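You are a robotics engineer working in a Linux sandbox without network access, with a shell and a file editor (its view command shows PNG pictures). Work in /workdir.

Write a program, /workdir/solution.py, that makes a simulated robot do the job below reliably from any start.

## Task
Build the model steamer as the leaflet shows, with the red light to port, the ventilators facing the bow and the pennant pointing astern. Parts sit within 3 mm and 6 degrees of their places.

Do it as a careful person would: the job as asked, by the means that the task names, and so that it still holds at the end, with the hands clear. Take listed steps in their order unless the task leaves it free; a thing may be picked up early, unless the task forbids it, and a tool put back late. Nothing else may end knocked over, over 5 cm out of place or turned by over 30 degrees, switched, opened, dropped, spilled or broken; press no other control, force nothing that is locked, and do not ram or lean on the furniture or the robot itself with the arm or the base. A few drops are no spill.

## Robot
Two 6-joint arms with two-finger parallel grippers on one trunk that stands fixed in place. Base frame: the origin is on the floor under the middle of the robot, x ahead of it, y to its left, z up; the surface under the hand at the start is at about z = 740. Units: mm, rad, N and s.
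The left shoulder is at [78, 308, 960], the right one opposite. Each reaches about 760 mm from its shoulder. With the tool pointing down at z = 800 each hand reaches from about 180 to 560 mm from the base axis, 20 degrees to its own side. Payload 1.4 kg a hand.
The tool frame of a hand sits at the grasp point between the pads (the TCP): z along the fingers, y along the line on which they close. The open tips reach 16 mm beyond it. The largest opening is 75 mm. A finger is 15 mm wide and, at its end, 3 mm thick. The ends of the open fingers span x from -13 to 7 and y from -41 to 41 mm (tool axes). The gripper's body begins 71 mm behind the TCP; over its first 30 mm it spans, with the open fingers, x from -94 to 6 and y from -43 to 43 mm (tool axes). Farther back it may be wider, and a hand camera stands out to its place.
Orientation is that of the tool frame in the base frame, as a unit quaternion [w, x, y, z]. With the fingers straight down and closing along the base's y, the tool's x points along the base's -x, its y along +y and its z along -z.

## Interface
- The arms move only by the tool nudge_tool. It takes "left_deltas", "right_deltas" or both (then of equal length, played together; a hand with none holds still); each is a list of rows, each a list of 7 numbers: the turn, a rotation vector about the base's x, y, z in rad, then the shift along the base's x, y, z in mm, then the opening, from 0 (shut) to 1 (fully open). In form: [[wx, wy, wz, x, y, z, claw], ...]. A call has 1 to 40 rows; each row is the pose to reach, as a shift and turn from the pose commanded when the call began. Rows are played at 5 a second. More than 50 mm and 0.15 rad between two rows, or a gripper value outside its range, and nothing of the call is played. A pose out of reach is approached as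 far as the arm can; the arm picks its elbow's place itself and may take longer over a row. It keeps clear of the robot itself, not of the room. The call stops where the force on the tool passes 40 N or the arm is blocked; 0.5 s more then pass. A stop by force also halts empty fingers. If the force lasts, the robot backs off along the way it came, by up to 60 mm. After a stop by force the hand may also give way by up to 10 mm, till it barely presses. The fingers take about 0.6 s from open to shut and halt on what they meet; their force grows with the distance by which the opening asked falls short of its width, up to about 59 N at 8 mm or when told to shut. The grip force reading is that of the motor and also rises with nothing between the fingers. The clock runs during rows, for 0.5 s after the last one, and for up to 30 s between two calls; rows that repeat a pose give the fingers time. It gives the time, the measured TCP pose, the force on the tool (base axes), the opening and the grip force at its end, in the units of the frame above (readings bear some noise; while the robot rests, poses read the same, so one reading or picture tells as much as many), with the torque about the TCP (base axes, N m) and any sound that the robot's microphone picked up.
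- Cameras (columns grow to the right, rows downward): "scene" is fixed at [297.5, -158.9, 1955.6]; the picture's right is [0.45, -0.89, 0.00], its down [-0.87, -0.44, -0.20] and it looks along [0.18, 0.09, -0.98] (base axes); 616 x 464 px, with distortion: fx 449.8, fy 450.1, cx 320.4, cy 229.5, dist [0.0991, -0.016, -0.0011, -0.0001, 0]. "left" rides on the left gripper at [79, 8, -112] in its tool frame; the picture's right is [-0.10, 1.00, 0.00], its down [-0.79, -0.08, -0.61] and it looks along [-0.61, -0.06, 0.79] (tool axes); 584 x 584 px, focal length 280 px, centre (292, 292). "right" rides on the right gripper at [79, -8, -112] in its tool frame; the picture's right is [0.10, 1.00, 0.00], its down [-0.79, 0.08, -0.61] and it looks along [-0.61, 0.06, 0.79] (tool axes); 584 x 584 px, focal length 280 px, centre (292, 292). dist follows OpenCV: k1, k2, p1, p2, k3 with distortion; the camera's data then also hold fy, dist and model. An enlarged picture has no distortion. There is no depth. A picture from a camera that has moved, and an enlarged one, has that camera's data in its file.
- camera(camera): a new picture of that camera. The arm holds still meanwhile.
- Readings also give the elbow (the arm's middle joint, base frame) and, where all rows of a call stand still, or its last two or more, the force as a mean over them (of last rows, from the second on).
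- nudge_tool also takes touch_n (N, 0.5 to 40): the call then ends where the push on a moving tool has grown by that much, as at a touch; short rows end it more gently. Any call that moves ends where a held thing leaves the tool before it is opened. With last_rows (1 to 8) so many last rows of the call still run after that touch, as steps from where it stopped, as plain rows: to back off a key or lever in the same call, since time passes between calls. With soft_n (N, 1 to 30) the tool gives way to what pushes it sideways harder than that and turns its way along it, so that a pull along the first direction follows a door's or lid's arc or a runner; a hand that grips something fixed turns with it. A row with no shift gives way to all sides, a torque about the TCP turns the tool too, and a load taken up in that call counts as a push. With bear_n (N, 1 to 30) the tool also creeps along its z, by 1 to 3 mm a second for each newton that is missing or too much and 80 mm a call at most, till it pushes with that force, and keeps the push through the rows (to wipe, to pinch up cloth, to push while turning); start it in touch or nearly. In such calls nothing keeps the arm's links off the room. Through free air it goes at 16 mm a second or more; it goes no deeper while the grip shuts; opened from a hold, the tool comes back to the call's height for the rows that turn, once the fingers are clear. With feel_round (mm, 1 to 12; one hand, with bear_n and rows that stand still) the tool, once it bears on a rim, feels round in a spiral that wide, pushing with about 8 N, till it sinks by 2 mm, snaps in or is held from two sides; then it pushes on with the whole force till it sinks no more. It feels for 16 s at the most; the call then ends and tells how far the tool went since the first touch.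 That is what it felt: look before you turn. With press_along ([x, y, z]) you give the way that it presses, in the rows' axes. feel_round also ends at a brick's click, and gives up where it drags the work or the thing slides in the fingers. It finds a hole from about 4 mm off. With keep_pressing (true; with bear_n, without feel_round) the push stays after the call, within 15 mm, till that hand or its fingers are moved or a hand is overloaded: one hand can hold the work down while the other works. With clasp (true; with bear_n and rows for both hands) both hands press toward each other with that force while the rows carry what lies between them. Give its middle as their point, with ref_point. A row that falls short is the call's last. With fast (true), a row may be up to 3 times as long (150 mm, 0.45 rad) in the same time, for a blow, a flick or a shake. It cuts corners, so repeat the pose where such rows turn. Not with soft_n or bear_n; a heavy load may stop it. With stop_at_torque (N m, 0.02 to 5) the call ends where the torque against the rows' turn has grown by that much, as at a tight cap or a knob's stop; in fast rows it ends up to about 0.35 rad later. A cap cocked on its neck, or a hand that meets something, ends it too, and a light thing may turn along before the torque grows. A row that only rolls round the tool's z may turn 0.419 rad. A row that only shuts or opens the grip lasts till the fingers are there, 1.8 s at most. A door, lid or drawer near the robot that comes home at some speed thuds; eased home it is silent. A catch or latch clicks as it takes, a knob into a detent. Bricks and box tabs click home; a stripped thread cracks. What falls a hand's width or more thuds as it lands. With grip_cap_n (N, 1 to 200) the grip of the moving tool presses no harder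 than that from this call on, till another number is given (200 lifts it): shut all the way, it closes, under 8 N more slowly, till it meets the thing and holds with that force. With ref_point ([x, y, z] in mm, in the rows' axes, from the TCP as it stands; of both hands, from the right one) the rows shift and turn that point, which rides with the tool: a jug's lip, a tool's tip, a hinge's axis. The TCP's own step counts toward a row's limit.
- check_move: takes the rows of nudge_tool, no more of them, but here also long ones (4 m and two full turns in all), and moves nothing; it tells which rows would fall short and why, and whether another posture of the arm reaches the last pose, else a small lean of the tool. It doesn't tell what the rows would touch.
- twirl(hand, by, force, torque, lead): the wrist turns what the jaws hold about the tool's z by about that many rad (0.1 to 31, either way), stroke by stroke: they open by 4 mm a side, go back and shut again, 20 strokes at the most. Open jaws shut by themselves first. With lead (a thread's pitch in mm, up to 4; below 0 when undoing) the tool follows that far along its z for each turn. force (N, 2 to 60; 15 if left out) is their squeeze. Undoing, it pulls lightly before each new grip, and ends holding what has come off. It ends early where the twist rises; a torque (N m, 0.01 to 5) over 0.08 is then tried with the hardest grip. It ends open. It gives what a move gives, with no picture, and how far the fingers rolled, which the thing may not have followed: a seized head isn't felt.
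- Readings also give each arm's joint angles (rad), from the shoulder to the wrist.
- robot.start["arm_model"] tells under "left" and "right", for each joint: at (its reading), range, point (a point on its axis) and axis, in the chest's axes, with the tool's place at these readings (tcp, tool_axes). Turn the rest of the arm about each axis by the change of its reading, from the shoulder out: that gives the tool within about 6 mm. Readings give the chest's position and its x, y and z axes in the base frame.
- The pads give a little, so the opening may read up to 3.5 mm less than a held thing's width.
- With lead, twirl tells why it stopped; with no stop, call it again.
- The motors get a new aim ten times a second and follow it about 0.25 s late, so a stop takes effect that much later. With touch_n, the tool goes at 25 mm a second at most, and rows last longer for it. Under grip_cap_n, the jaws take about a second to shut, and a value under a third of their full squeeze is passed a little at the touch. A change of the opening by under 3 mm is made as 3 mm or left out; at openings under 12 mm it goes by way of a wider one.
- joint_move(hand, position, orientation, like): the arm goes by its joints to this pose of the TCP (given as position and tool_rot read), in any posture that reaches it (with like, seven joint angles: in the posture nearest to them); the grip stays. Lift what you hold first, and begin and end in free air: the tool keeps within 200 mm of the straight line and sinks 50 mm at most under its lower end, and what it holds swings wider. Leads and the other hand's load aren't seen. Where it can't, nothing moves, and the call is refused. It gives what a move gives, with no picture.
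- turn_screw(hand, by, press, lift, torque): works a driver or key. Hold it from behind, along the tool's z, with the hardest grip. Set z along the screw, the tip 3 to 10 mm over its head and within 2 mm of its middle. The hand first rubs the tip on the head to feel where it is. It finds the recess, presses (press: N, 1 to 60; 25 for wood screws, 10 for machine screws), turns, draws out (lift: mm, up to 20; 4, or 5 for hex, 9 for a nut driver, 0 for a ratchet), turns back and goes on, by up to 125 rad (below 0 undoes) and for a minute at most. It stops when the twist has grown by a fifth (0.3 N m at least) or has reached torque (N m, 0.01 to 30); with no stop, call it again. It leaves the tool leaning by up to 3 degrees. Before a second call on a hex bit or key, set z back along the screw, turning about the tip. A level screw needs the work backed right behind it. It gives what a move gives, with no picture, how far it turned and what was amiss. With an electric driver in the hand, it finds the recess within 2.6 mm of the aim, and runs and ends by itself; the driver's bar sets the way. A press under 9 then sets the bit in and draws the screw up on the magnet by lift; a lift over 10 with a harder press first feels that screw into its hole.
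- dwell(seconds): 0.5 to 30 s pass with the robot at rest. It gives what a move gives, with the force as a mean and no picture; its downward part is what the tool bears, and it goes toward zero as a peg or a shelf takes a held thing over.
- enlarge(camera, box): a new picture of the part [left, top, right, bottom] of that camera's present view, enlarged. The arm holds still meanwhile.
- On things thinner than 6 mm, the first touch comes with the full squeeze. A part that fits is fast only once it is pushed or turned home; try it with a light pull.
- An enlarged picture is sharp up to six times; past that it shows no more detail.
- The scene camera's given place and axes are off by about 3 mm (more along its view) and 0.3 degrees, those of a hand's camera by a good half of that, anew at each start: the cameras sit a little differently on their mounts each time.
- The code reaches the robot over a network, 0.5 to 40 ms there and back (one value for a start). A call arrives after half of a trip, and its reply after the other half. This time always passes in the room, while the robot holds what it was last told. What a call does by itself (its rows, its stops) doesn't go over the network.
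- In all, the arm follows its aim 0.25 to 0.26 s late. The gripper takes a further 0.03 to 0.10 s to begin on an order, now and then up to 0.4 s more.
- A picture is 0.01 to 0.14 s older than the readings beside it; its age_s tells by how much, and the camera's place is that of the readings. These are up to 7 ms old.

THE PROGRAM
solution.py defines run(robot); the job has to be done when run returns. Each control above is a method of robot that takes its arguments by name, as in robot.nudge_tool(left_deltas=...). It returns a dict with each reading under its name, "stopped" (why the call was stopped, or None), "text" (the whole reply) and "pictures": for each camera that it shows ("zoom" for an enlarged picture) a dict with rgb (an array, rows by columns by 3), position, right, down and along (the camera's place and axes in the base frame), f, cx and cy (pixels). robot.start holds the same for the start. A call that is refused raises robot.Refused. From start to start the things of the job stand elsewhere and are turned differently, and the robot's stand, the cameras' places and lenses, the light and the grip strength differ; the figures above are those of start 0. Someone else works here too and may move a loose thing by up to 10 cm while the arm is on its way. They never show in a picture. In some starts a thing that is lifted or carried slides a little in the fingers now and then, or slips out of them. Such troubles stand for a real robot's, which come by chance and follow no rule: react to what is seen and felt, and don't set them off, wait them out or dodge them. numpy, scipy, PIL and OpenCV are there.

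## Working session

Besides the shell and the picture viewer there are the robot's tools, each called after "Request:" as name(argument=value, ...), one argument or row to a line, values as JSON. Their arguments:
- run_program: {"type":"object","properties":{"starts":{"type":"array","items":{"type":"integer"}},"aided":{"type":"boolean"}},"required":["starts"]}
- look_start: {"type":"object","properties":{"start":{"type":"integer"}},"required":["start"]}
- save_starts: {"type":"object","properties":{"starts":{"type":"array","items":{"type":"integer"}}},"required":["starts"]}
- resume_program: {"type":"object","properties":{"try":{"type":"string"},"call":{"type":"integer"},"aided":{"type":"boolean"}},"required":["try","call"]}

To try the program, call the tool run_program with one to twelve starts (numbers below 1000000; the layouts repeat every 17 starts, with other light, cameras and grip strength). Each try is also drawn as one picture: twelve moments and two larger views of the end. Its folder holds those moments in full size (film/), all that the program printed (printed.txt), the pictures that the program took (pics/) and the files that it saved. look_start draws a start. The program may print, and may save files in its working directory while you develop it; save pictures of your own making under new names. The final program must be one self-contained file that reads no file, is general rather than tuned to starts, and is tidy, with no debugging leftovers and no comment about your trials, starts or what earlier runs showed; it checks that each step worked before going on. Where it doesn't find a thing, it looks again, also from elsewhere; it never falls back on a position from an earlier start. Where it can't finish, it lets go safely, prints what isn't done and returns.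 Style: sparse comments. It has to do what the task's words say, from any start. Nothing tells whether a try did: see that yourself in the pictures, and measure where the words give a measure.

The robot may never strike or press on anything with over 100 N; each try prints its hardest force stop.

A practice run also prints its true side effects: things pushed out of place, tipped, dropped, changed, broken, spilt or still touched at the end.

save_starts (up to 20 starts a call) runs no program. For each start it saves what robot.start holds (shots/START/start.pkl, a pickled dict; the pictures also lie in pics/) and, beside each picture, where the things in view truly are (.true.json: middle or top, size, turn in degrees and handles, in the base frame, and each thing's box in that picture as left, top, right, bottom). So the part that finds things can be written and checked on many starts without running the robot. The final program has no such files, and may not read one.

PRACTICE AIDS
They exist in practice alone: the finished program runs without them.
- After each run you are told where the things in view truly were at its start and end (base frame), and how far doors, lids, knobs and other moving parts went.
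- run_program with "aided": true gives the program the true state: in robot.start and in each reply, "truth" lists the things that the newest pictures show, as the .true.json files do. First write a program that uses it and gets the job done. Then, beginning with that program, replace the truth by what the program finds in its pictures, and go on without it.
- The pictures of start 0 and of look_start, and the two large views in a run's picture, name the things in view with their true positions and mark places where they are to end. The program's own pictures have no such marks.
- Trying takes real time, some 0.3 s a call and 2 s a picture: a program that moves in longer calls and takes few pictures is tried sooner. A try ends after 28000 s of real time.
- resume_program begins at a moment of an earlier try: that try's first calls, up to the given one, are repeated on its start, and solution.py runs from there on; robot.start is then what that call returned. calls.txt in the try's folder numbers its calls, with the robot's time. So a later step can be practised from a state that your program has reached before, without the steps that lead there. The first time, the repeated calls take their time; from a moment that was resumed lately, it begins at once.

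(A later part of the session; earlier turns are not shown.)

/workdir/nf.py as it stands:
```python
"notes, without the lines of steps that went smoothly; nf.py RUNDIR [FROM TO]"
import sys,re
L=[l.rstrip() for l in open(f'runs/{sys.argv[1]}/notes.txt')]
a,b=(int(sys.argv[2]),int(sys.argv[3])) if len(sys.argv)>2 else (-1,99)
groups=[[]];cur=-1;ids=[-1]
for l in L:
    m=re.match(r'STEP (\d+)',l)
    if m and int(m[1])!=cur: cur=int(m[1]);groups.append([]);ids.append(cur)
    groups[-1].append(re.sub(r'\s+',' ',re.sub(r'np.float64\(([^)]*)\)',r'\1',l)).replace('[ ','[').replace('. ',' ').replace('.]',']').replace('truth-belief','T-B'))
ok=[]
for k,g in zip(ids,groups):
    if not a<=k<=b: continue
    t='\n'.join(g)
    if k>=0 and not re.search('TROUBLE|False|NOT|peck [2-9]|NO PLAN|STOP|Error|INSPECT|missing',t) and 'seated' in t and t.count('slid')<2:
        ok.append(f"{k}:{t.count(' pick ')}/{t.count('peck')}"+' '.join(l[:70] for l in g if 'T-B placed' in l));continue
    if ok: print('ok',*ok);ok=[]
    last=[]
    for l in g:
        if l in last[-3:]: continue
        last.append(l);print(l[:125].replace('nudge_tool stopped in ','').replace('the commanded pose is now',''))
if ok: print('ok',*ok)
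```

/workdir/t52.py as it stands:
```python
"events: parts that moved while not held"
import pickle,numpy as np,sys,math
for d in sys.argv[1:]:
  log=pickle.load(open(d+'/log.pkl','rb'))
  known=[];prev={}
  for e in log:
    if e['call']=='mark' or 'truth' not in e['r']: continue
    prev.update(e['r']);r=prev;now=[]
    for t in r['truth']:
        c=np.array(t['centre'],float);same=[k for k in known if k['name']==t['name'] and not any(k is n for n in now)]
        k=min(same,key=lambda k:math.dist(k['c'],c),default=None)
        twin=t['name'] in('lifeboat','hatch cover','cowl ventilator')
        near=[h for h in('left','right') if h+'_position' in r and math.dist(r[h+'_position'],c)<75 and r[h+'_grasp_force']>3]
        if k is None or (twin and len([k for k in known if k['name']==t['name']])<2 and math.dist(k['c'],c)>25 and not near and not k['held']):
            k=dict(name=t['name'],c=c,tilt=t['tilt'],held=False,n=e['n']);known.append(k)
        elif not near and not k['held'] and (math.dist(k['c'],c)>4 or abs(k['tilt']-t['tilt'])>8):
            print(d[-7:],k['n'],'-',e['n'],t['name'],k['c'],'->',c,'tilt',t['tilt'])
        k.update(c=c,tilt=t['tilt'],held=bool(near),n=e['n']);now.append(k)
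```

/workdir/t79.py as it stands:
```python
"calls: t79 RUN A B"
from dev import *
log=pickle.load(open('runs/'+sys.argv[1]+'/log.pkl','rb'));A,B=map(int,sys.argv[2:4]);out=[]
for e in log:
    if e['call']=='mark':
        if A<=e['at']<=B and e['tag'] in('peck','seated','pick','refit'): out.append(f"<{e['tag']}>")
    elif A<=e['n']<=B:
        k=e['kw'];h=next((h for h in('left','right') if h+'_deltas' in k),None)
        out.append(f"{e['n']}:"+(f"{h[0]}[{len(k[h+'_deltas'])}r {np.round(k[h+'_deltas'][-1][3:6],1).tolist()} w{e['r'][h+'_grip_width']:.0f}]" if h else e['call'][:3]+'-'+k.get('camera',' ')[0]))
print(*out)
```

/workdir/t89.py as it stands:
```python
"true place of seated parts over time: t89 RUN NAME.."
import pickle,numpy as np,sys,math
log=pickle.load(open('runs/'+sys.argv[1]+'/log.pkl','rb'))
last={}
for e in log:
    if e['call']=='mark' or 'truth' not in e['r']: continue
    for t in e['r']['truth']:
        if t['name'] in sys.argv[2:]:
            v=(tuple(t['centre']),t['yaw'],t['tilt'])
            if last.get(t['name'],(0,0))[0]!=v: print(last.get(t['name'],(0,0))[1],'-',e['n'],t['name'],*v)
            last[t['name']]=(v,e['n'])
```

Request:
run_program(
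  starts=[70,74,75,79,81,82],
  aided=true,
)

```text
start 70: the program ran to its end; ended at 1388 s after 868 calls; force stops 0; side effects: none; picture: runs/024_start70/film.png
truly, at the start (base frame, mm): long saloon middle [360.0, 255.0, 764.0], turned -90.0 degrees; boat deck middle [452.0, -382.0, 768.0], turned -83.0 degrees; wheelhouse middle [475.0, 325.0, 769.0], turned 153.0 degrees; stern cabin middle [449.0, -104.0, 761.0], turned 73.0 degrees; funnel middle [631.0, 337.0, 784.0], turned -50.0 degrees; brass binnacle middle [634.0, 246.0, 760.0], turned 108.0 degrees; capstan middle [551.0, 234.0, 759.0], turned 46.0 degrees; red side light middle [591.0, -283.0, 759.0], turned -145.0 degrees; cowl ventilator middle [537.0, -305.0, 772.0], turned 180.0 degrees; lifeboat middle [366.0, -102.0, 761.0], turned 63.0 degrees; hatch cover middle [441.0, -205.0, 758.0], turned 72.0 degrees; green side light middle [337.0, -483.0, 749.0], turned -36.0 degrees; cowl ventilator middle [581.0, -361.0, 772.0], turned 97.0 degrees; lifeboat middle [355.0, 0.0, 761.0], turned -90.0 degrees; hatch cover middle [380.0, 113.0, 758.0], turned -59.0 degrees; foremast middle [340.0, -260.0, 826.0], turned -90.0 degrees
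truly, at the end (base frame, mm): long saloon middle [580.0, -25.0, 849.0], turned -90.0 degrees; boat deck middle [580.0, -25.0, 881.0], turned -90.0 degrees; wheelhouse middle [580.0, -88.0, 887.0], turned 90.0 degrees; stern cabin middle [580.0, 148.0, 846.0], turned 90.0 degrees; funnel middle [580.0, -39.0, 917.0], turned -73.0 degrees; brass binnacle middle [580.0, -89.0, 908.0], turned 167.0 degrees; capstan middle [580.0, -208.0, 844.0], turned -45.0 degrees; red side light middle [621.0, -97.0, 877.0], turned 163.0 degrees; cowl ventilator middle [618.0, -48.0, 890.0], turned -90.0 degrees; lifeboat middle [618.0, 22.0, 879.0], turned 90.0 degrees; hatch cover middle [580.0, 88.0, 843.0], turned 90.0 degrees; green side light middle [539.0, -97.0, 877.0], turned -84.0 degrees; cowl ventilator middle [542.0, -47.0, 890.0], turned -93.0 degrees; lifeboat middle [542.0, 22.0, 879.0], turned -90.0 degrees; hatch cover middle [580.0, -138.0, 843.0], turned -90.0 degrees; foremast middle [580.0, -175.0, 889.0], turned 35.0 degrees
The steamer is built.
calls 868 pics 450 t 1387.7 cpu 306 MB 360

start 74: the program ran to its end; ended at 1369 s after 875 calls; force stops 0; side effects: none; picture: runs/024_start74/film.png
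truly, at the start (base frame, mm): long saloon middle [360.0, 205.0, 764.0], turned -90.0 degrees; boat deck middle [440.0, -360.0, 768.0], turned -90.0 degrees; wheelhouse middle [479.0, 391.0, 759.0], turned 136.0 degrees; stern cabin middle [386.0, 29.0, 761.0], turned 32.0 degrees; funnel middle [736.0, 257.0, 774.0], turned 17.0 degrees; brass binnacle middle [563.0, 222.0, 760.0], turned 160.0 degrees; capstan middle [629.0, 193.0, 759.0], turned 142.0 degrees; red side light middle [616.0, -333.0, 759.0], turned 54.0 degrees; cowl ventilator middle [511.0, -340.0, 772.0], turned 92.0 degrees; lifeboat middle [462.0, 113.0, 761.0], turned -65.0 degrees; hatch cover middle [434.0, -163.0, 758.0], turned -95.0 degrees; green side light middle [692.0, -425.0, 749.0], turned -39.0 degrees; cowl ventilator middle [514.0, -408.0, 772.0], turned -37.0 degrees; lifeboat middle [363.0, -128.0, 761.0], turned -62.0 degrees; hatch cover middle [369.0, -214.0, 758.0], turned 32.0 degrees; foremast middle [340.0, -310.0, 826.0], turned -90.0 degrees
truly, at the end (base frame, mm): long saloon middle [580.0, -75.0, 849.0], turned -90.0 degrees; boat deck middle [580.0, -75.0, 881.0], turned -91.0 degrees; wheelhouse middle [580.0, -138.0, 887.0], turned -92.0 degrees; stern cabin middle [580.0, 98.0, 846.0], turned 90.0 degrees; funnel middle [580.0, -89.0, 917.0], turned 3.0 degrees; brass binnacle middle [580.0, -138.0, 908.0], turned 162.0 degrees; capstan middle [580.0, -258.0, 844.0], turned 89.0 degrees; red side light middle [620.0, -147.0, 877.0], turned 25.0 degrees; cowl ventilator middle [542.0, -97.0, 890.0], turned -90.0 degrees; lifeboat middle [543.0, -27.0, 879.0], turned -91.0 degrees; hatch cover middle [580.0, -188.0, 843.0], turned -90.0 degrees; green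 side light middle [538.0, -146.0, 877.0], turned -40.0 degrees; cowl ventilator middle [618.0, -97.0, 890.0], turned -91.0 degrees; lifeboat middle [619.0, -28.0, 879.0], turned -90.0 degrees; hatch cover middle [580.0, 38.0, 843.0], turned 90.0 degrees; foremast middle [580.0, -225.0, 889.0], turned 78.0 degrees
The steamer is built.
calls 875 pics 457 t 1369.4 cpu 308 MB 356

start 75: the program ran to its end; ended at 1484 s after 922 calls; force stops 0; side effects: none; picture: runs/024_start75/film.png
truly, at the start (base frame, mm): long saloon middle [360.0, 205.0, 764.0], turned -90.0 degrees; boat deck middle [440.0, -360.0, 768.0], turned -90.0 degrees; wheelhouse middle [561.0, 315.0, 765.0], turned -60.0 degrees; stern cabin middle [365.0, 47.0, 761.0], turned 155.0 degrees; funnel middle [447.0, 368.0, 774.0], turned -19.0 degrees; brass binnacle middle [469.0, 113.0, 760.0], turned -38.0 degrees; capstan middle [426.0, 138.0, 759.0], turned -103.0 degrees; red side light middle [661.0, -383.0, 746.0], turned 92.0 degrees; cowl ventilator middle [588.0, -350.0, 772.0], turned -87.0 degrees; lifeboat middle [363.0, -239.0, 761.0], turned 4.0 degrees; hatch cover middle [452.0, -228.0, 758.0], turned 121.0 degrees; green side light middle [495.0, -545.0, 749.0], turned 53.0 degrees; cowl ventilator middle [537.0, -415.0, 772.0], turned -180.0 degrees; lifeboat middle [339.0, -161.0, 761.0], turned 157.0 degrees; hatch cover middle [451.0, -135.0, 758.0], turned -75.0 degrees; foremast middle [340.0, -310.0, 826.0], turned -90.0 degrees
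truly, at the end (base frame, mm): long saloon middle [580.0, -75.0, 849.0], turned -90.0 degrees; boat deck middle [580.0, -75.0, 881.0], turned -91.0 degrees; wheelhouse middle [579.0, -138.0, 887.0], turned 89.0 degrees; stern cabin middle [580.0, 98.0, 846.0], turned -89.0 degrees; funnel middle [580.0, -89.0, 917.0], turned 36.0 degrees; brass binnacle middle [579.0, -138.0, 908.0], turned -49.0 degrees; capstan middle [580.0, -258.0, 844.0], turned 173.0 degrees; red side light middle [620.0, -147.0, 877.0], turned 91.0 degrees; cowl ventilator middle [618.0, -98.0, 890.0], turned -92.0 degrees; lifeboat middle [542.0, -28.0, 879.0], turned 90.0 degrees; hatch cover middle [580.0, -188.0, 843.0], turned 90.0 degrees; green side light middle [538.0, -147.0, 877.0], turned 115.0 degrees; cowl ventilator middle [542.0, -97.0, 890.0], turned -91.0 degrees; lifeboat middle [618.0, -29.0, 879.0], turned -91.0 degrees; hatch cover middle [580.0, 38.0, 843.0], turned -90.0 degrees; foremast middle [580.0, -225.0, 889.0], turned 75.0 degrees
The steamer is built.
calls 922 pics 495 t 1483.7 cpu 404 MB 394

start 79: the program ran to its end; ended at 1213 s after 780 calls; force stops 0; side effects: none; picture: runs/024_start79/film.png
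truly, at the start (base frame, mm): long saloon middle [360.0, 305.0, 764.0], turned -90.0 degrees; boat deck middle [440.0, -260.0, 768.0], turned -90.0 degrees; wheelhouse middle [466.0, 374.0, 769.0], turned 75.0 degrees; stern cabin middle [445.0, 285.0, 761.0], turned -90.0 degrees; funnel middle [757.0, 394.0, 774.0], turned -130.0 degrees; brass binnacle middle [360.0, 201.0, 760.0], turned -91.0 degrees; capstan middle [464.0, 229.0, 759.0], turned -141.0 degrees; red side light middle [622.0, -225.0, 759.0], turned -94.0 degrees; cowl ventilator middle [418.0, -369.0, 762.0], turned 92.0 degrees; lifeboat middle [412.0, -123.0, 761.0], turned 92.0 degrees; hatch cover middle [331.0, 137.0, 758.0], turned 70.0 degrees; green side light middle [603.0, -355.0, 759.0], turned 104.0 degrees; cowl ventilator middle [580.0, -276.0, 772.0], turned -40.0 degrees; lifeboat middle [415.0, -23.0, 761.0], turned 87.0 degrees; hatch cover middle [473.0, -47.0, 758.0], turned -78.0 degrees; foremast middle [340.0, -210.0, 826.0], turned -90.0 degrees
truly, at the end (base frame, mm): long saloon middle [580.0, 25.0, 849.0], turned -90.0 degrees; boat deck middle [580.0, 25.0, 881.0], turned -90.0 degrees; wheelhouse middle [580.0, -38.0, 887.0], turned 90.0 degrees; stern cabin middle [580.0, 198.0, 846.0], turned -90.0 degrees; funnel middle [580.0, 11.0, 917.0], turned 162.0 degrees; brass binnacle middle [579.0, -39.0, 908.0], turned -167.0 degrees; capstan middle [580.0, -158.0, 844.0], turned 113.0 degrees; red side light middle [621.0, -47.0, 877.0], turned -142.0 degrees; cowl ventilator middle [618.0, 2.0, 890.0], turned -92.0 degrees; lifeboat middle [542.0, 72.0, 879.0], turned 90.0 degrees; hatch cover middle [580.0, 138.0, 843.0], turned -90.0 degrees; green side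 light middle [539.0, -47.0, 877.0], turned 51.0 degrees; cowl ventilator middle [542.0, 3.0, 890.0], turned -91.0 degrees; lifeboat middle [618.0, 71.0, 879.0], turned 90.0 degrees; hatch cover middle [580.0, -88.0, 843.0], turned -90.0 degrees; foremast middle [580.0, -125.0, 889.0], turned -30.0 degrees
The steamer is built.
calls 780 pics 419 t 1212.7 cpu 295 MB 360

start 81: the program ran to its end; ended at 1499 s after 911 calls; force stops 1, the hardest at 40 N; side effects: none; picture: runs/024_start81/film.png
truly, at the start (base frame, mm): long saloon middle [353.0, 222.0, 764.0], turned -78.0 degrees; boat deck middle [440.0, -360.0, 768.0], turned -90.0 degrees; wheelhouse middle [614.0, 356.0, 759.0], turned 17.0 degrees; stern cabin middle [552.0, 198.0, 761.0], turned 160.0 degrees; funnel middle [533.0, 397.0, 774.0], turned -97.0 degrees; brass binnacle middle [386.0, -37.0, 760.0], turned -171.0 degrees; capstan middle [400.0, 72.0, 759.0], turned -153.0 degrees; red side light middle [636.0, -341.0, 759.0], turned 150.0 degrees; cowl ventilator middle [580.0, -401.0, 772.0], turned 2.0 degrees; lifeboat middle [394.0, 32.0, 761.0], turned 1.0 degrees; hatch cover middle [350.0, -173.0, 758.0], turned 25.0 degrees; green side light middle [501.0, -509.0, 749.0], turned -65.0 degrees; cowl ventilator middle [537.0, -415.0, 772.0], turned -180.0 degrees; lifeboat middle [329.0, -88.0, 761.0], turned -63.0 degrees; hatch cover middle [465.0, -172.0, 758.0], turned 168.0 degrees; foremast middle [340.0, -310.0, 826.0], turned -90.0 degrees
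truly, at the end (base frame, mm): long saloon middle [580.0, -75.0, 849.0], turned -90.0 degrees; boat deck middle [580.0, -75.0, 881.0], turned -90.0 degrees; wheelhouse middle [580.0, -138.0, 887.0], turned -90.0 degrees; stern cabin middle [580.0, 98.0, 846.0], turned -90.0 degrees; funnel middle [580.0, -89.0, 917.0], turned -131.0 degrees; brass binnacle middle [580.0, -139.0, 908.0], turned -103.0 degrees; capstan middle [580.0, -258.0, 844.0], turned 77.0 degrees; red side light middle [621.0, -147.0, 877.0], turned 144.0 degrees; cowl ventilator middle [542.0, -98.0, 890.0], turned -89.0 degrees; lifeboat middle [618.0, -29.0, 879.0], turned -91.0 degrees; hatch cover middle [580.0, 38.0, 843.0], turned 90.0 degrees; green side light middle [539.0, -147.0, 877.0], turned -110.0 degrees; cowl ventilator middle [618.0, -98.0, 890.0], turned -92.0 degrees; lifeboat middle [542.0, -28.0, 879.0], turned -90.0 degrees; hatch cover middle [580.0, -188.0, 843.0], turned -90.0 degrees; foremast middle [580.0, -225.0, 889.0], turned 75.0 degrees
The steamer is built.
calls 911 pics 479 t 1498.7 cpu 371 MB 359

start 82: the program ran to its end; ended at 1727 s after 1003 calls; force stops 0; side effects: none; picture: runs/024_start82/film.png
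truly, at the start (base frame, mm): long saloon middle [390.0, 260.0, 764.0], turned 13.0 degrees; boat deck middle [440.0, -310.0, 768.0], turned -90.0 degrees; wheelhouse middle [403.0, 397.0, 759.0], turned 15.0 degrees; stern cabin middle [495.0, 160.0, 761.0], turned -22.0 degrees; funnel middle [630.0, 308.0, 784.0], turned 132.0 degrees; brass binnacle middle [545.0, 231.0, 760.0], turned -141.0 degrees; capstan middle [433.0, 182.0, 759.0], turned -151.0 degrees; red side light middle [460.0, -197.0, 759.0], turned -130.0 degrees; cowl ventilator middle [537.0, -305.0, 772.0], turned 180.0 degrees; lifeboat middle [378.0, 98.0, 761.0], turned 107.0 degrees; hatch cover middle [329.0, -83.0, 758.0], turned 92.0 degrees; green side light middle [617.0, -403.0, 759.0], turned -19.0 degrees; cowl ventilator middle [514.0, -360.0, 772.0], turned -70.0 degrees; lifeboat middle [453.0, -99.0, 761.0], turned 163.0 degrees; hatch cover middle [343.0, -207.0, 758.0], turned 48.0 degrees; foremast middle [340.0, -260.0, 826.0], turned -90.0 degrees
truly, at the end (base frame, mm): long saloon middle [580.0, -25.0, 849.0], turned 90.0 degrees; boat deck middle [580.0, -25.0, 881.0], turned -90.0 degrees; wheelhouse middle [579.0, -88.0, 887.0], turned -92.0 degrees; stern cabin middle [580.0, 148.0, 846.0], turned -91.0 degrees; funnel middle [580.0, -39.0, 917.0], turned 166.0 degrees; brass binnacle middle [579.0, -88.0, 908.0], turned 98.0 degrees; capstan middle [580.0, -208.0, 844.0], turned 119.0 degrees; red side light middle [623.0, -84.0, 874.0], turned 167.0 degrees; cowl ventilator middle [618.0, -48.0, 890.0], turned -92.0 degrees; lifeboat middle [542.0, 22.0, 879.0], turned 90.0 degrees; hatch cover middle [580.0, -138.0, 843.0], turned -90.0 degrees; green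 side light middle [539.0, -97.0, 877.0], turned -50.0 degrees; cowl ventilator middle [542.0, -47.0, 890.0], turned -88.0 degrees; lifeboat middle [618.0, 21.0, 879.0], turned 90.0 degrees; hatch cover middle [580.0, 88.0, 843.0], turned 90.0 degrees; foremast middle [580.0, -175.0, 889.0], turned 89.0 degrees
The steamer is built.
calls 1003 pics 516 t 1726.8 cpu 468 MB 376
```

```bash
cd /workdir; python3 nf.py 024_start82 | cut -c1-125 | head -90; grep -n "red light" runs/024_start82/notes.txt | tail -3; python3 t89.py 024_start82 'red side light' | tail -14
```

```text
ship [584.68 -23.79 750 ] -90.0 0.67
fingers left 0.84 [-0.46 -0.29 0.56]
fingers right 0.8 [0.23 -0.12 -2.4 ]
survey: missing []
ok 0:2/1 1:1/1
STEP 2 n 133 pick wheelhouse l w30 t6>6 ln0 e109/82 fr20/20 c6 ->[-60 -240 0]t0
 refit False 0.01 324
TROUBLE 137 the wheelhouse is not where it was
look_around: missing []
STEP 2 n 145 pick wheelhouse l w44 t4>6 ln0 e83/83 fr20/20 c6 ->[-60 -240 0]t0
 changed [-1.38 -1.88 89.85 -9.14 4.54 -0.11]
STEP 2 n 148 pick wheelhouse l w44 t0>0 ln0 e71/90 fr20/20 c6 ->[-60 -240 0]t0
STEP 2 n 157 hold wheelhouse l w44 t1>1 ln0 e89/89 fr20/20 c0 ->[-60 -240 0]t0
STEP 2 n 165 pick wheelhouse r w30 t36>36 ln0 e114/65 fr20/20 c2
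STEP 2 n 175 hold wheelhouse r w30 t36>36 ln0 e65/65 fr20/20 c2
 peck 0 n2 lead 10 land [-0.3 -0.5] rot [-0.1 -0.3 -0.4] h 15 -> [-0.5 -0.5 0.5]
 in drop 5 h 0.5 seen [-0.6 0.9 -0 0.2 -0.3 0.8]
 seated wheelhouse sup 0.75 n 326 v2 [0 -0.1 0.3 0.4 0.1 0.2]
ok 3:1/1
STEP 4 n 225 pick lifeboat l w20 t47>47 ln24 e59/56 fr20/8 c17
STEP 4 n 235 hold lifeboat l w19 t47>47 ln24 e57/57 fr8/8 c4
 peck 0 n0 lead 7 land [-0.3 0.3] rot [-0.1 -0.1 -0.1] h 16 -> [2.9 -2.2 7.5]
 peck 1 n1 lead 7 land [0.6 -0.2] rot [-0.1 0.1 0.1] h 14 -> [2.3 -1.7 7.4]
 peck 2 n1 lead 7 land [-0.4 -0.9] rot [-0.5 0.5 0.3] h 14 -> [-0.5 -1.5 1 ]
 in drop 0.0 h 1.0 seen [0.4 1.2 0.5 -0.1 0.4 0.8]
 seated lifeboat sup 0.73 n 290 v2 [0.2 -0.2 0.4 0.2 -0.3 0.3]
ok 5:1/1 6:1/1 7:1/1 8:1/1 9:1/1 10:2/2 11:1/1
STEP 12 n 491 pick hatch cover l w47 t31>31 ln-6 e37/52 fr8/14 c9
STEP 12 n 501 hold hatch cover l w47 t30>30 ln-6 e52/52 fr6/6 c6
 lost? 0.38 6 0.43
 lost? 0.36 2 0.39
 peck 0 n1 lead 6.6 land [0.5 -0.3] rot [-0.3 -0.6 -0.1] h 12 -> [-0.5 -0.4 -0.2]
 lost? 0.35 2 0.35
 orient 0.35 1065 2 False
 in drop 1.5999999999999996 h -0.2 seen [-0.3 0.3 -0 -0.2 0.1 -0.1]
 lost? 0.39 3 0.37
 seated hatch cover sup 0.91 n 475 v2 [0.4 0.1 0 -0.3 0.2 0 ]
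ok 13:1/1 14:1/2 15:1/1 16:1/1 17:3/3
STEP 18 n 771 pick lamp l w18 t42>42 ln0 e42/75 fr3/16 c16 ->[150 -240 0]t0
STEP 18 n 784 hold lamp l w17 t43>43 ln0 e77/77 fr13/13 c1 ->[150 -240 0]t0
STEP 18 n 792 pick lamp r w18 t36>36 ln0 e124/73 fr14/20 c2
STEP 18 n 801 hold lamp r w17 t36>36 ln-0 e73/73 fr12/12 c1
 peck 0 n1 lead 45 land [0.1 0.1] rot [0.2 -0.5 0.4] h 54 -> [1.2 -0.3 35.5]
 in drop 0.0 h -0.5 seen [-1.4 2.1 -0.3 -6.5 -2.1 0.8]
 seated lamp sup 0.60 n 239 v2 [0.3 -0.4 0.1 -0.2 -0.2 -0.3]
 seated lifeboat sup 0.21 n 251 v2 [1 0.7 -0.8 0.6 0.3 1.9]
INSPECT: off lifeboat
 seated lifeboat sup 0.20 n 513 v2 [1 -1.3 1.5 -0.6 -0.7 1.1]
 seated hatch cover sup 0.81 n 437 v2 [0.1 0.8 -0.1 -0.1 -0.1 -0.1]
 seated stern cabin sup 0.81 n 437 v2 [0 0.5 -0.6 0.3 0.1 -0.2]
 seated mainmast sup 0.77 n 356 v2 [0 -0.1 0.2 0.2 0.2 -0.2]
 seated flagstaff sup 0.80 n 409 v2 [-1.3 0.2 0.6 0 -0.1 -0 ]
 seated funnel sup 0.86 n 480 v2 [-0.1 0.1 -0.2 0.2 -0.1 0 ]
 seated ventilator sup 0.78 n 279 v2 [-0.1 0.1 12.7 0.4 0.2 0.1]
INSPECT: off ventilator
 seated ventilator sup 0.71 n 343 v2 [0.1 0.1 2.6 -0.1 -0.1 0.3]
 seated red light sup 0.15 n 215 v2 [0.4 -1.3 1.3 0.3 0.6 7.5]
INSPECT: off red light
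 seated green light sup 0.86 n 321 v2 [-0.2 0.1 0.8 -0.2 -0.1 0 ]
 seated binnacle sup 0.64 n 191 v2 [-0.1 0.3 0.9 0.1 -0 -0.2]
 seated capstan sup 0.88 n 186 v2 [-0.1 -0.1 0.3 -0.2 -0 -0 ]
 seated hatch cover sup 0.82 n 432 v2 [-0.3 0.7 0 0.1 0.5 0.1]
 seated lamp sup 0.56 n 251 v2 [0.3 -1 -2.2 -0.3 0.1 -0.1]
ok 4:3/1 5:1/0
STEP 6 n 922 pick ventilator r w19 t54>22 ln1 e66/129 fr2/20 c50 ->[168 -224 6]t76
 seated ventilator sup 0.75 n 320 v2 [0.1 0 12 0.2 0.4 -0.1]
 NOT home
STEP 6 n 936 hold ventilator r w18 t22>22 ln1 e129/129 fr20/20 c0 ->[168 -224 6]t76
STEP 6 n 943 pick ventilator r w19 t17>72 ln0 e130/98 fr3/0 c27
 changed [-16.98 19.51 -0.67 5.51 5.74 -1.94]
STEP 6 n 946 pick ventilator r w44 t12>14 ln0 e100/130 fr10/9 c43 ->[168 -224 6]t89
STEP 6 n 956 hold ventilator r w44 t14>14 ln0 e131/131 fr11/11 c0 ->[168 -224 6]t89
STEP 6 n 964 pick ventilator r w19 t17>72 ln0 e130/98 fr3/0 c27
STEP 6 n 975 hold ventilator r w18 t74>74 ln1 e100/100 fr2/2 c15
 peck 0 n2 lead 10 land [0.2 -0.2] rot [0.8 0.1 -0.2] h 20 -> [-0.1 -0.2 0.5]
 lost? 0.49 1 0.55
 in drop 0.0 h 0.5 seen [0.5 1.3 0.7 0.5 1.6 1.7]
 seated ventilator sup 0.82 n 128 v2 [0.1 -0.1 0.3 1 0.5 0.1]
ok 8:1/0
185:STEP 8 n 995 pick red light r w14 t38>37 ln8 e59/57 fr3/3 c21
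186:   truth-belief lying red light [-11.3   2.5  -2.5] dyaw 0 tilt 90/0 at [ 54.  43. 124.]
187:  seated red light sup 0.55 n 87 v2 [-0.3 -0.2 -1.7 -1.3  1.3 -0.2]
672 - 673 red side light (622.0, -91.0, 881.0) 150.0 38
673 - 674 red side light (622.0, -91.0, 881.0) 151.0 39
691 - 692 red side light (622.0, -91.0, 881.0) 151.0 40
696 - 697 red side light (622.0, -91.0, 881.0) 151.0 41
709 - 710 red side light (622.0, -91.0, 881.0) 151.0 42
722 - 723 red side light (622.0, -91.0, 881.0) 152.0 43
723 - 724 red side light (622.0, -84.0, 874.0) 168.0 90
763 - 764 red side light (622.0, -84.0, 874.0) 167.0 90
873 - 874 red side light (622.0, -84.0, 874.0) 168.0 90
907 - 908 red side light (623.0, -84.0, 874.0) 168.0 90
910 - 911 red side light (622.0, -85.0, 874.0) 167.0 90
912 - 913 red side light (622.0, -84.0, 874.0) 167.0 90
986 - 987 red side light (622.0, -85.0, 874.0) 167.0 90
989 - 990 red side light (623.0, -84.0, 874.0) 167.0 90
```

```bash
cd /workdir; python3 nf.py 024_start81 | cut -c1-125 | head -70
```

```text
ship [581.67 -82.54 750 ] -90.0 0.67
fingers left 0.68 [-1 -1.23 -1.57]
fingers right 0.81 [1.81 0.83 -1.57]
survey: missing []
ok 0:1/1 1:1/1 2:2/1 3:1/1 4:1/1 5:1/1 6:2/1 7:1/1 8:1/1 9:1/1 10:1/1 11:1/1
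STEP 12 n 453 pick hatch cover l w47 t48>48 ln6 e53/59 fr12/12 c8
 T-B lying hatch cover [-1.1 3.1 0 ] dyaw 1 tilt 0/0 at [92 -115 8]
 held? 0.3 612
TROUBLE 467 the hatch cover sticks, or cannot be made out in the fingers
STEP 12 n 468 pick hatch cover r w34 t1>0 ln0 e118/80 fr20/20 c9 ->[-75 -210 0]t0
STEP 12 n 479 hold hatch cover r w34 t0>0 ln0 e80/80 fr20/20 c0 ->[-75 -210 0]t0
STEP 12 n 488 pick hatch cover l w47 t31>31 ln-6 e86/57 fr11/12 c5
STEP 12 n 498 hold hatch cover l w47 t28>28 ln-6 e54/54 fr12/12 c4
 peck 0 n2 lead 6.6 land [0.2 0 ] rot [-0.6 -0.1 -0.1] h 15 -> [-0.4 -1.2 0.7]
 in drop 1.5999999999999996 h 0.7 seen [-0.5 1.2 -0 -0.3 0 0.4]
 seated hatch cover sup 0.85 n 485 v2 [0.2 -0.4 -0 0 0.1 0.2]
ok 13:1/1 14:1/1 15:1/1 16:1/1
STEP 17 n 653 pick flagstaff r w6 t38>36 ln0 e95/142 fr20/20 c19 ->[230 -240 0]t0
STEP 17 n 664 hold flagstaff r w6 t36>36 ln1 e142/142 fr20/20 c0 ->[230 -240 0]t0
 peck 0 n1 lead 20 land [0.5 0.1] rot [0.6 -1.3 0.2] h 28 -> [-1.9 -0.2 12.4]
 in drop 0.0 h -0.9 seen [-0 0 -0.1 -0.5 -0 -1.3]
 from above [233.31 -236.91 0.89] lean 22 yaw -145 686
STEP 17 n 687 pick flagstaff l w6 t76>54 ln0 e91/45 fr15/20 c20
STEP 17 n 697 hold flagstaff l w6 t76>53 ln3 e90/51 fr0/20 c23
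 peck 0 n4 lead 22 land [0.5 0.4] rot [0.4 -1.3 0.9] h 30 -> [1.7 -2.1 10.2]
 in drop 0.0 h 5.9 seen [-0.1 0.4 2.5 0.4 1.1 6.4]
 STOP 719 row 18 (left hand): the force on the tool passed its limit at 40 N (the readings are from aft
TROUBLE 719 the arm stopped short: stopped in row 18 (left hand): the force on the tool passed its limit at 40 N (the reading
 from above [-208.21 -0.06 62.73] lean 2 yaw 117 723
STEP 17 n 723 pick flagstaff l w6 t64>66 ln0 e101/119 fr8/4 c16
STEP 17 n 733 hold flagstaff l w6 t67>67 ln-1 e121/121 fr4/4 c14
 slid [-4.01 0.79 -2.2 0.71 -0.22 -0.14]
STEP 17 n 737 hold flagstaff l w6 t68>68 ln-0 e123/123 fr8/8 c11
 peck 0 n1 lead 22 land [0.4 -0.2] rot [-0.4 -0.7 0.3] h 32 -> [0.1 0.1 19.5]
 in drop 0.0 h 19.0 seen [-2.2 8.5 19.3 -0.8 -2.4 19.6]
STEP 17 n 759 hold flagstaff l w6 t78>75 ln3 e129/127 fr0/4 c20
 lost? 0.5 1 0.5
 peck 0 n2 lead 22 land [-0.1 0.1] rot [0 -0.5 -0.7] h 29 -> [1.1 -0.3 20.8]
 peck 1 n1 lead 22 land [0.1 -0.2] rot [-0.1 -0.6 -0.7] h 29 -> [0.7 0 20.8]
 peck 2 n1 lead 22 land [-0.9 0 ] rot [-0.4 0 -0.6] h 28 -> [-0.8 -0.3 16.4]
 in drop 0.0 h 1.3 seen [-0.3 0.4 -1.3 -1 -1.3 1.7]
 from above [-207.83 -0.02 62.6 ] lean 1 yaw 163 785
 seated flagstaff sup 0.85 n 293 v2 [-1.4 0.5 -16.6 -0.4 -0 0.1]
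 NOT home
STEP 17 n 787 pick flagstaff l w6 t72>72 ln0 e125/127 fr8/4 c19
 seated flagstaff sup 0.72 n 425 v2 [-1.4 0.5 -16.8 -0.3 -0 -0 ]
STEP 17 n 800 hold flagstaff l w6 t71>71 ln-0 e126/126 fr8/8 c6
 peck 0 n1 lead 22 land [-0.3 -0 ] rot [-0.6 0.1 -0.2] h 30 -> [-1.2 0.2 13.4]
 in drop 0.0 h -0.6 seen [-0.3 -0.9 -0.1 0.4 0.2 -0.1]
 from above [-208.05 0.13 62.57] lean 1 yaw 180 819
 seated flagstaff sup 0.85 n 317 v2 [-0.8 -0.1 -0.4 -0.1 0.2 0.1]
ok 18:2/1
```

```bash
cd /workdir; ls; wc -c src/*; ls runs | tail -20
```

```text
ba.py
bench
build.py
cal0.pkl
cal1.pkl
cal2.pkl
colours.pkl
ctl.py
dev.py
devold.py
dry.py
dry2.py
e1.py
e10.py
e11.py
e12.py
e13.py
e2.py
e3.py
e4.py
e5.py
e6.py
e7.py
e8.py
e9.py
ed.py
fake.py
finger.pkl
fl.py
k0_old.py
lib0.py
lint.py
log.pkl
mkbench.py
mkviews.py
mont.py
nf.py
notes.txt
o1.txt
o2.txt
out.pkl
par.json
pics
pmodels.py
runs
shots
solution.py
src
src_ctx10
src_ctx11
src_ctx12
src_ctx3
src_ctx4
src_ctx5
src_ctx6
src_ctx7
src_ctx8
src_ctx9
start0
t.py
t1.py
t10.py
t11.py
t12.py
t13.py
t14.py
t15.py
t16.py
t17.py
t18.py
t19.py
t2.py
t20.py
t21.py
t22.py
t23.py
t24.py
t25.py
t26.py
t27.py
t28.py
t29.py
t3.py
t30.py
t31.py
t31old.py
t32.py
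t33.py
t34.py
t35.py
t36.py
t37.py
t38.py
t39.py
t4.py
t40.py
t41.py
t42.py
t43.py
t44.py
t45.py
t46.py
t47.py
t48.py
t49.py
t5.py
t50.py
t51.py
t52.py
t53.py
t54.py
t55.py
t56.py
t57.py
t58.py
t59.py
t6.py
t60.py
t61.py
t62.py
t63.py
t64.py
t65.py
t66.py
t67.py
t68.py
t69.py
t7.py
t70.py
t71.py
t72.py
t73.py
t74.py
t75.py
t76.py
t77.py
t78.py
t79.py
t8.py
t80.py
t81.py
t82.py
t83.py
t84.py
t85.py
t86.py
t87.py
t88.py
t89.py
t9.py
t90.py
t91.py
t92.py
t93.py
t94.py
t95.py
t96.py
t97.py
truth.pkl
v
views
x1.py
x2.py
x3.py
x4.py
  2039 src/a_math.py
  5738 src/b_shape.py
 10825 src/c_kit.py
  9954 src/d_see.py
 16154 src/e_arm.py
 10665 src/f_hand.py
  8863 src/g_site.py
  6680 src/h_find.py
 16535 src/i_search.py
 14416 src/j_plan.py
 23070 src/k_act.py
 10457 src/l_job.py
  4147 src/zdev.py
139543 total
018_start27
018_start33
019_start37
019_start38
019_start41
019_start42
019_start44
019_start46
023_start51
023_start56
023_start60
023_start61
023_start63
023_start67
024_start70
024_start74
024_start75
024_start79
024_start81
024_start82
```

```bash
cd /workdir; export OMP_NUM_THREADS=1 OPENBLAS_NUM_THREADS=1; python3 t89.py 024_start82 'red side light' | head -60
```

```text
0 - 1 red side light (460.0, -197.0, 759.0) -130.0 0
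354 - 355 red side light (461.0, -196.0, 761.0) -126.0 11
355 - 356 red side light (463.0, -196.0, 782.0) -126.0 10
358 - 359 red side light (621.0, -95.0, 910.0) 136.0 6
362 - 363 red side light (620.0, -99.0, 892.0) 135.0 4
366 - 367 red side light (624.0, -96.0, 895.0) 135.0 5
367 - 368 red side light (621.0, -97.0, 892.0) 136.0 4
369 - 370 red side light (621.0, -98.0, 878.0) 136.0 4
373 - 374 red side light (621.0, -97.0, 877.0) 136.0 0
374 - 375 red side light (620.0, -98.0, 877.0) 136.0 0
456 - 457 red side light (622.0, -93.0, 881.0) 147.0 32
457 - 458 red side light (622.0, -93.0, 881.0) 148.0 32
512 - 513 red side light (622.0, -92.0, 881.0) 149.0 32
549 - 550 red side light (622.0, -92.0, 881.0) 149.0 33
563 - 564 red side light (622.0, -92.0, 881.0) 149.0 34
584 - 585 red side light (622.0, -92.0, 881.0) 150.0 34
616 - 617 red side light (622.0, -92.0, 881.0) 150.0 35
622 - 623 red side light (622.0, -92.0, 881.0) 150.0 36
656 - 657 red side light (622.0, -92.0, 881.0) 150.0 37
672 - 673 red side light (622.0, -91.0, 881.0) 150.0 38
673 - 674 red side light (622.0, -91.0, 881.0) 151.0 39
691 - 692 red side light (622.0, -91.0, 881.0) 151.0 40
696 - 697 red side light (622.0, -91.0, 881.0) 151.0 41
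709 - 710 red side light (622.0, -91.0, 881.0) 151.0 42
722 - 723 red side light (622.0, -91.0, 881.0) 152.0 43
723 - 724 red side light (622.0, -84.0, 874.0) 168.0 90
763 - 764 red side light (622.0, -84.0, 874.0) 167.0 90
873 - 874 red side light (622.0, -84.0, 874.0) 168.0 90
907 - 908 red side light (623.0, -84.0, 874.0) 168.0 90
910 - 911 red side light (622.0, -85.0, 874.0) 167.0 90
912 - 913 red side light (622.0, -84.0, 874.0) 167.0 90
986 - 987 red side light (622.0, -85.0, 874.0) 167.0 90
989 - 990 red side light (623.0, -84.0, 874.0) 167.0 90
```

```bash
cd /workdir; export OMP_NUM_THREADS=1 OPENBLAS_NUM_THREADS=1; python3 nf.py 024_start82 420 530; python3 t79.py 024_start82 440 462; python3 t52.py runs/024_start82
```

```text
440:enl-r 441:r[16r [241.8, -77.5, 151.0] w13] 442:cam-r 443:enl-r 444:cam-l 445:enl-l 446:r[7r [0.1, -0.8, -12.2] w13] 447:cam-r 448:enl-r 449:enl-l 450:r[4r [2.2, 1.3, 0.9] w13] 451:r[20r [-0.6, -0.3, -16.4] w13] <peck> 452:r[6r [2.7, 1.1, 15.3] w13] 453:r[4r [-2.4, -1.3, 2.5] w13] 454:r[19r [-0.9, 0.3, -14.9] w13] <peck> 455:cam-r 456:enl-r 457:enl-l 458:r[1r [0.0, 0.0, 0.0] w28] 459:r[13r [-21.7, -13.7, 37.4] w28] 460:cam-r 461:enl-r 462:enl-l <seated>
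start82 134 - 135 wheelhouse [403. 397. 759.] -> [472. 408. 759.] tilt 0
start82 456 - 457 lifeboat [542.  22. 879.] -> [539.  22. 882.] tilt 20
start82 456 - 457 lifeboat [618.  21. 879.] -> [614.  21. 883.] tilt 21
start82 723 - 724 red side light [622. -91. 881.] -> [622. -84. 874.] tilt 90
```

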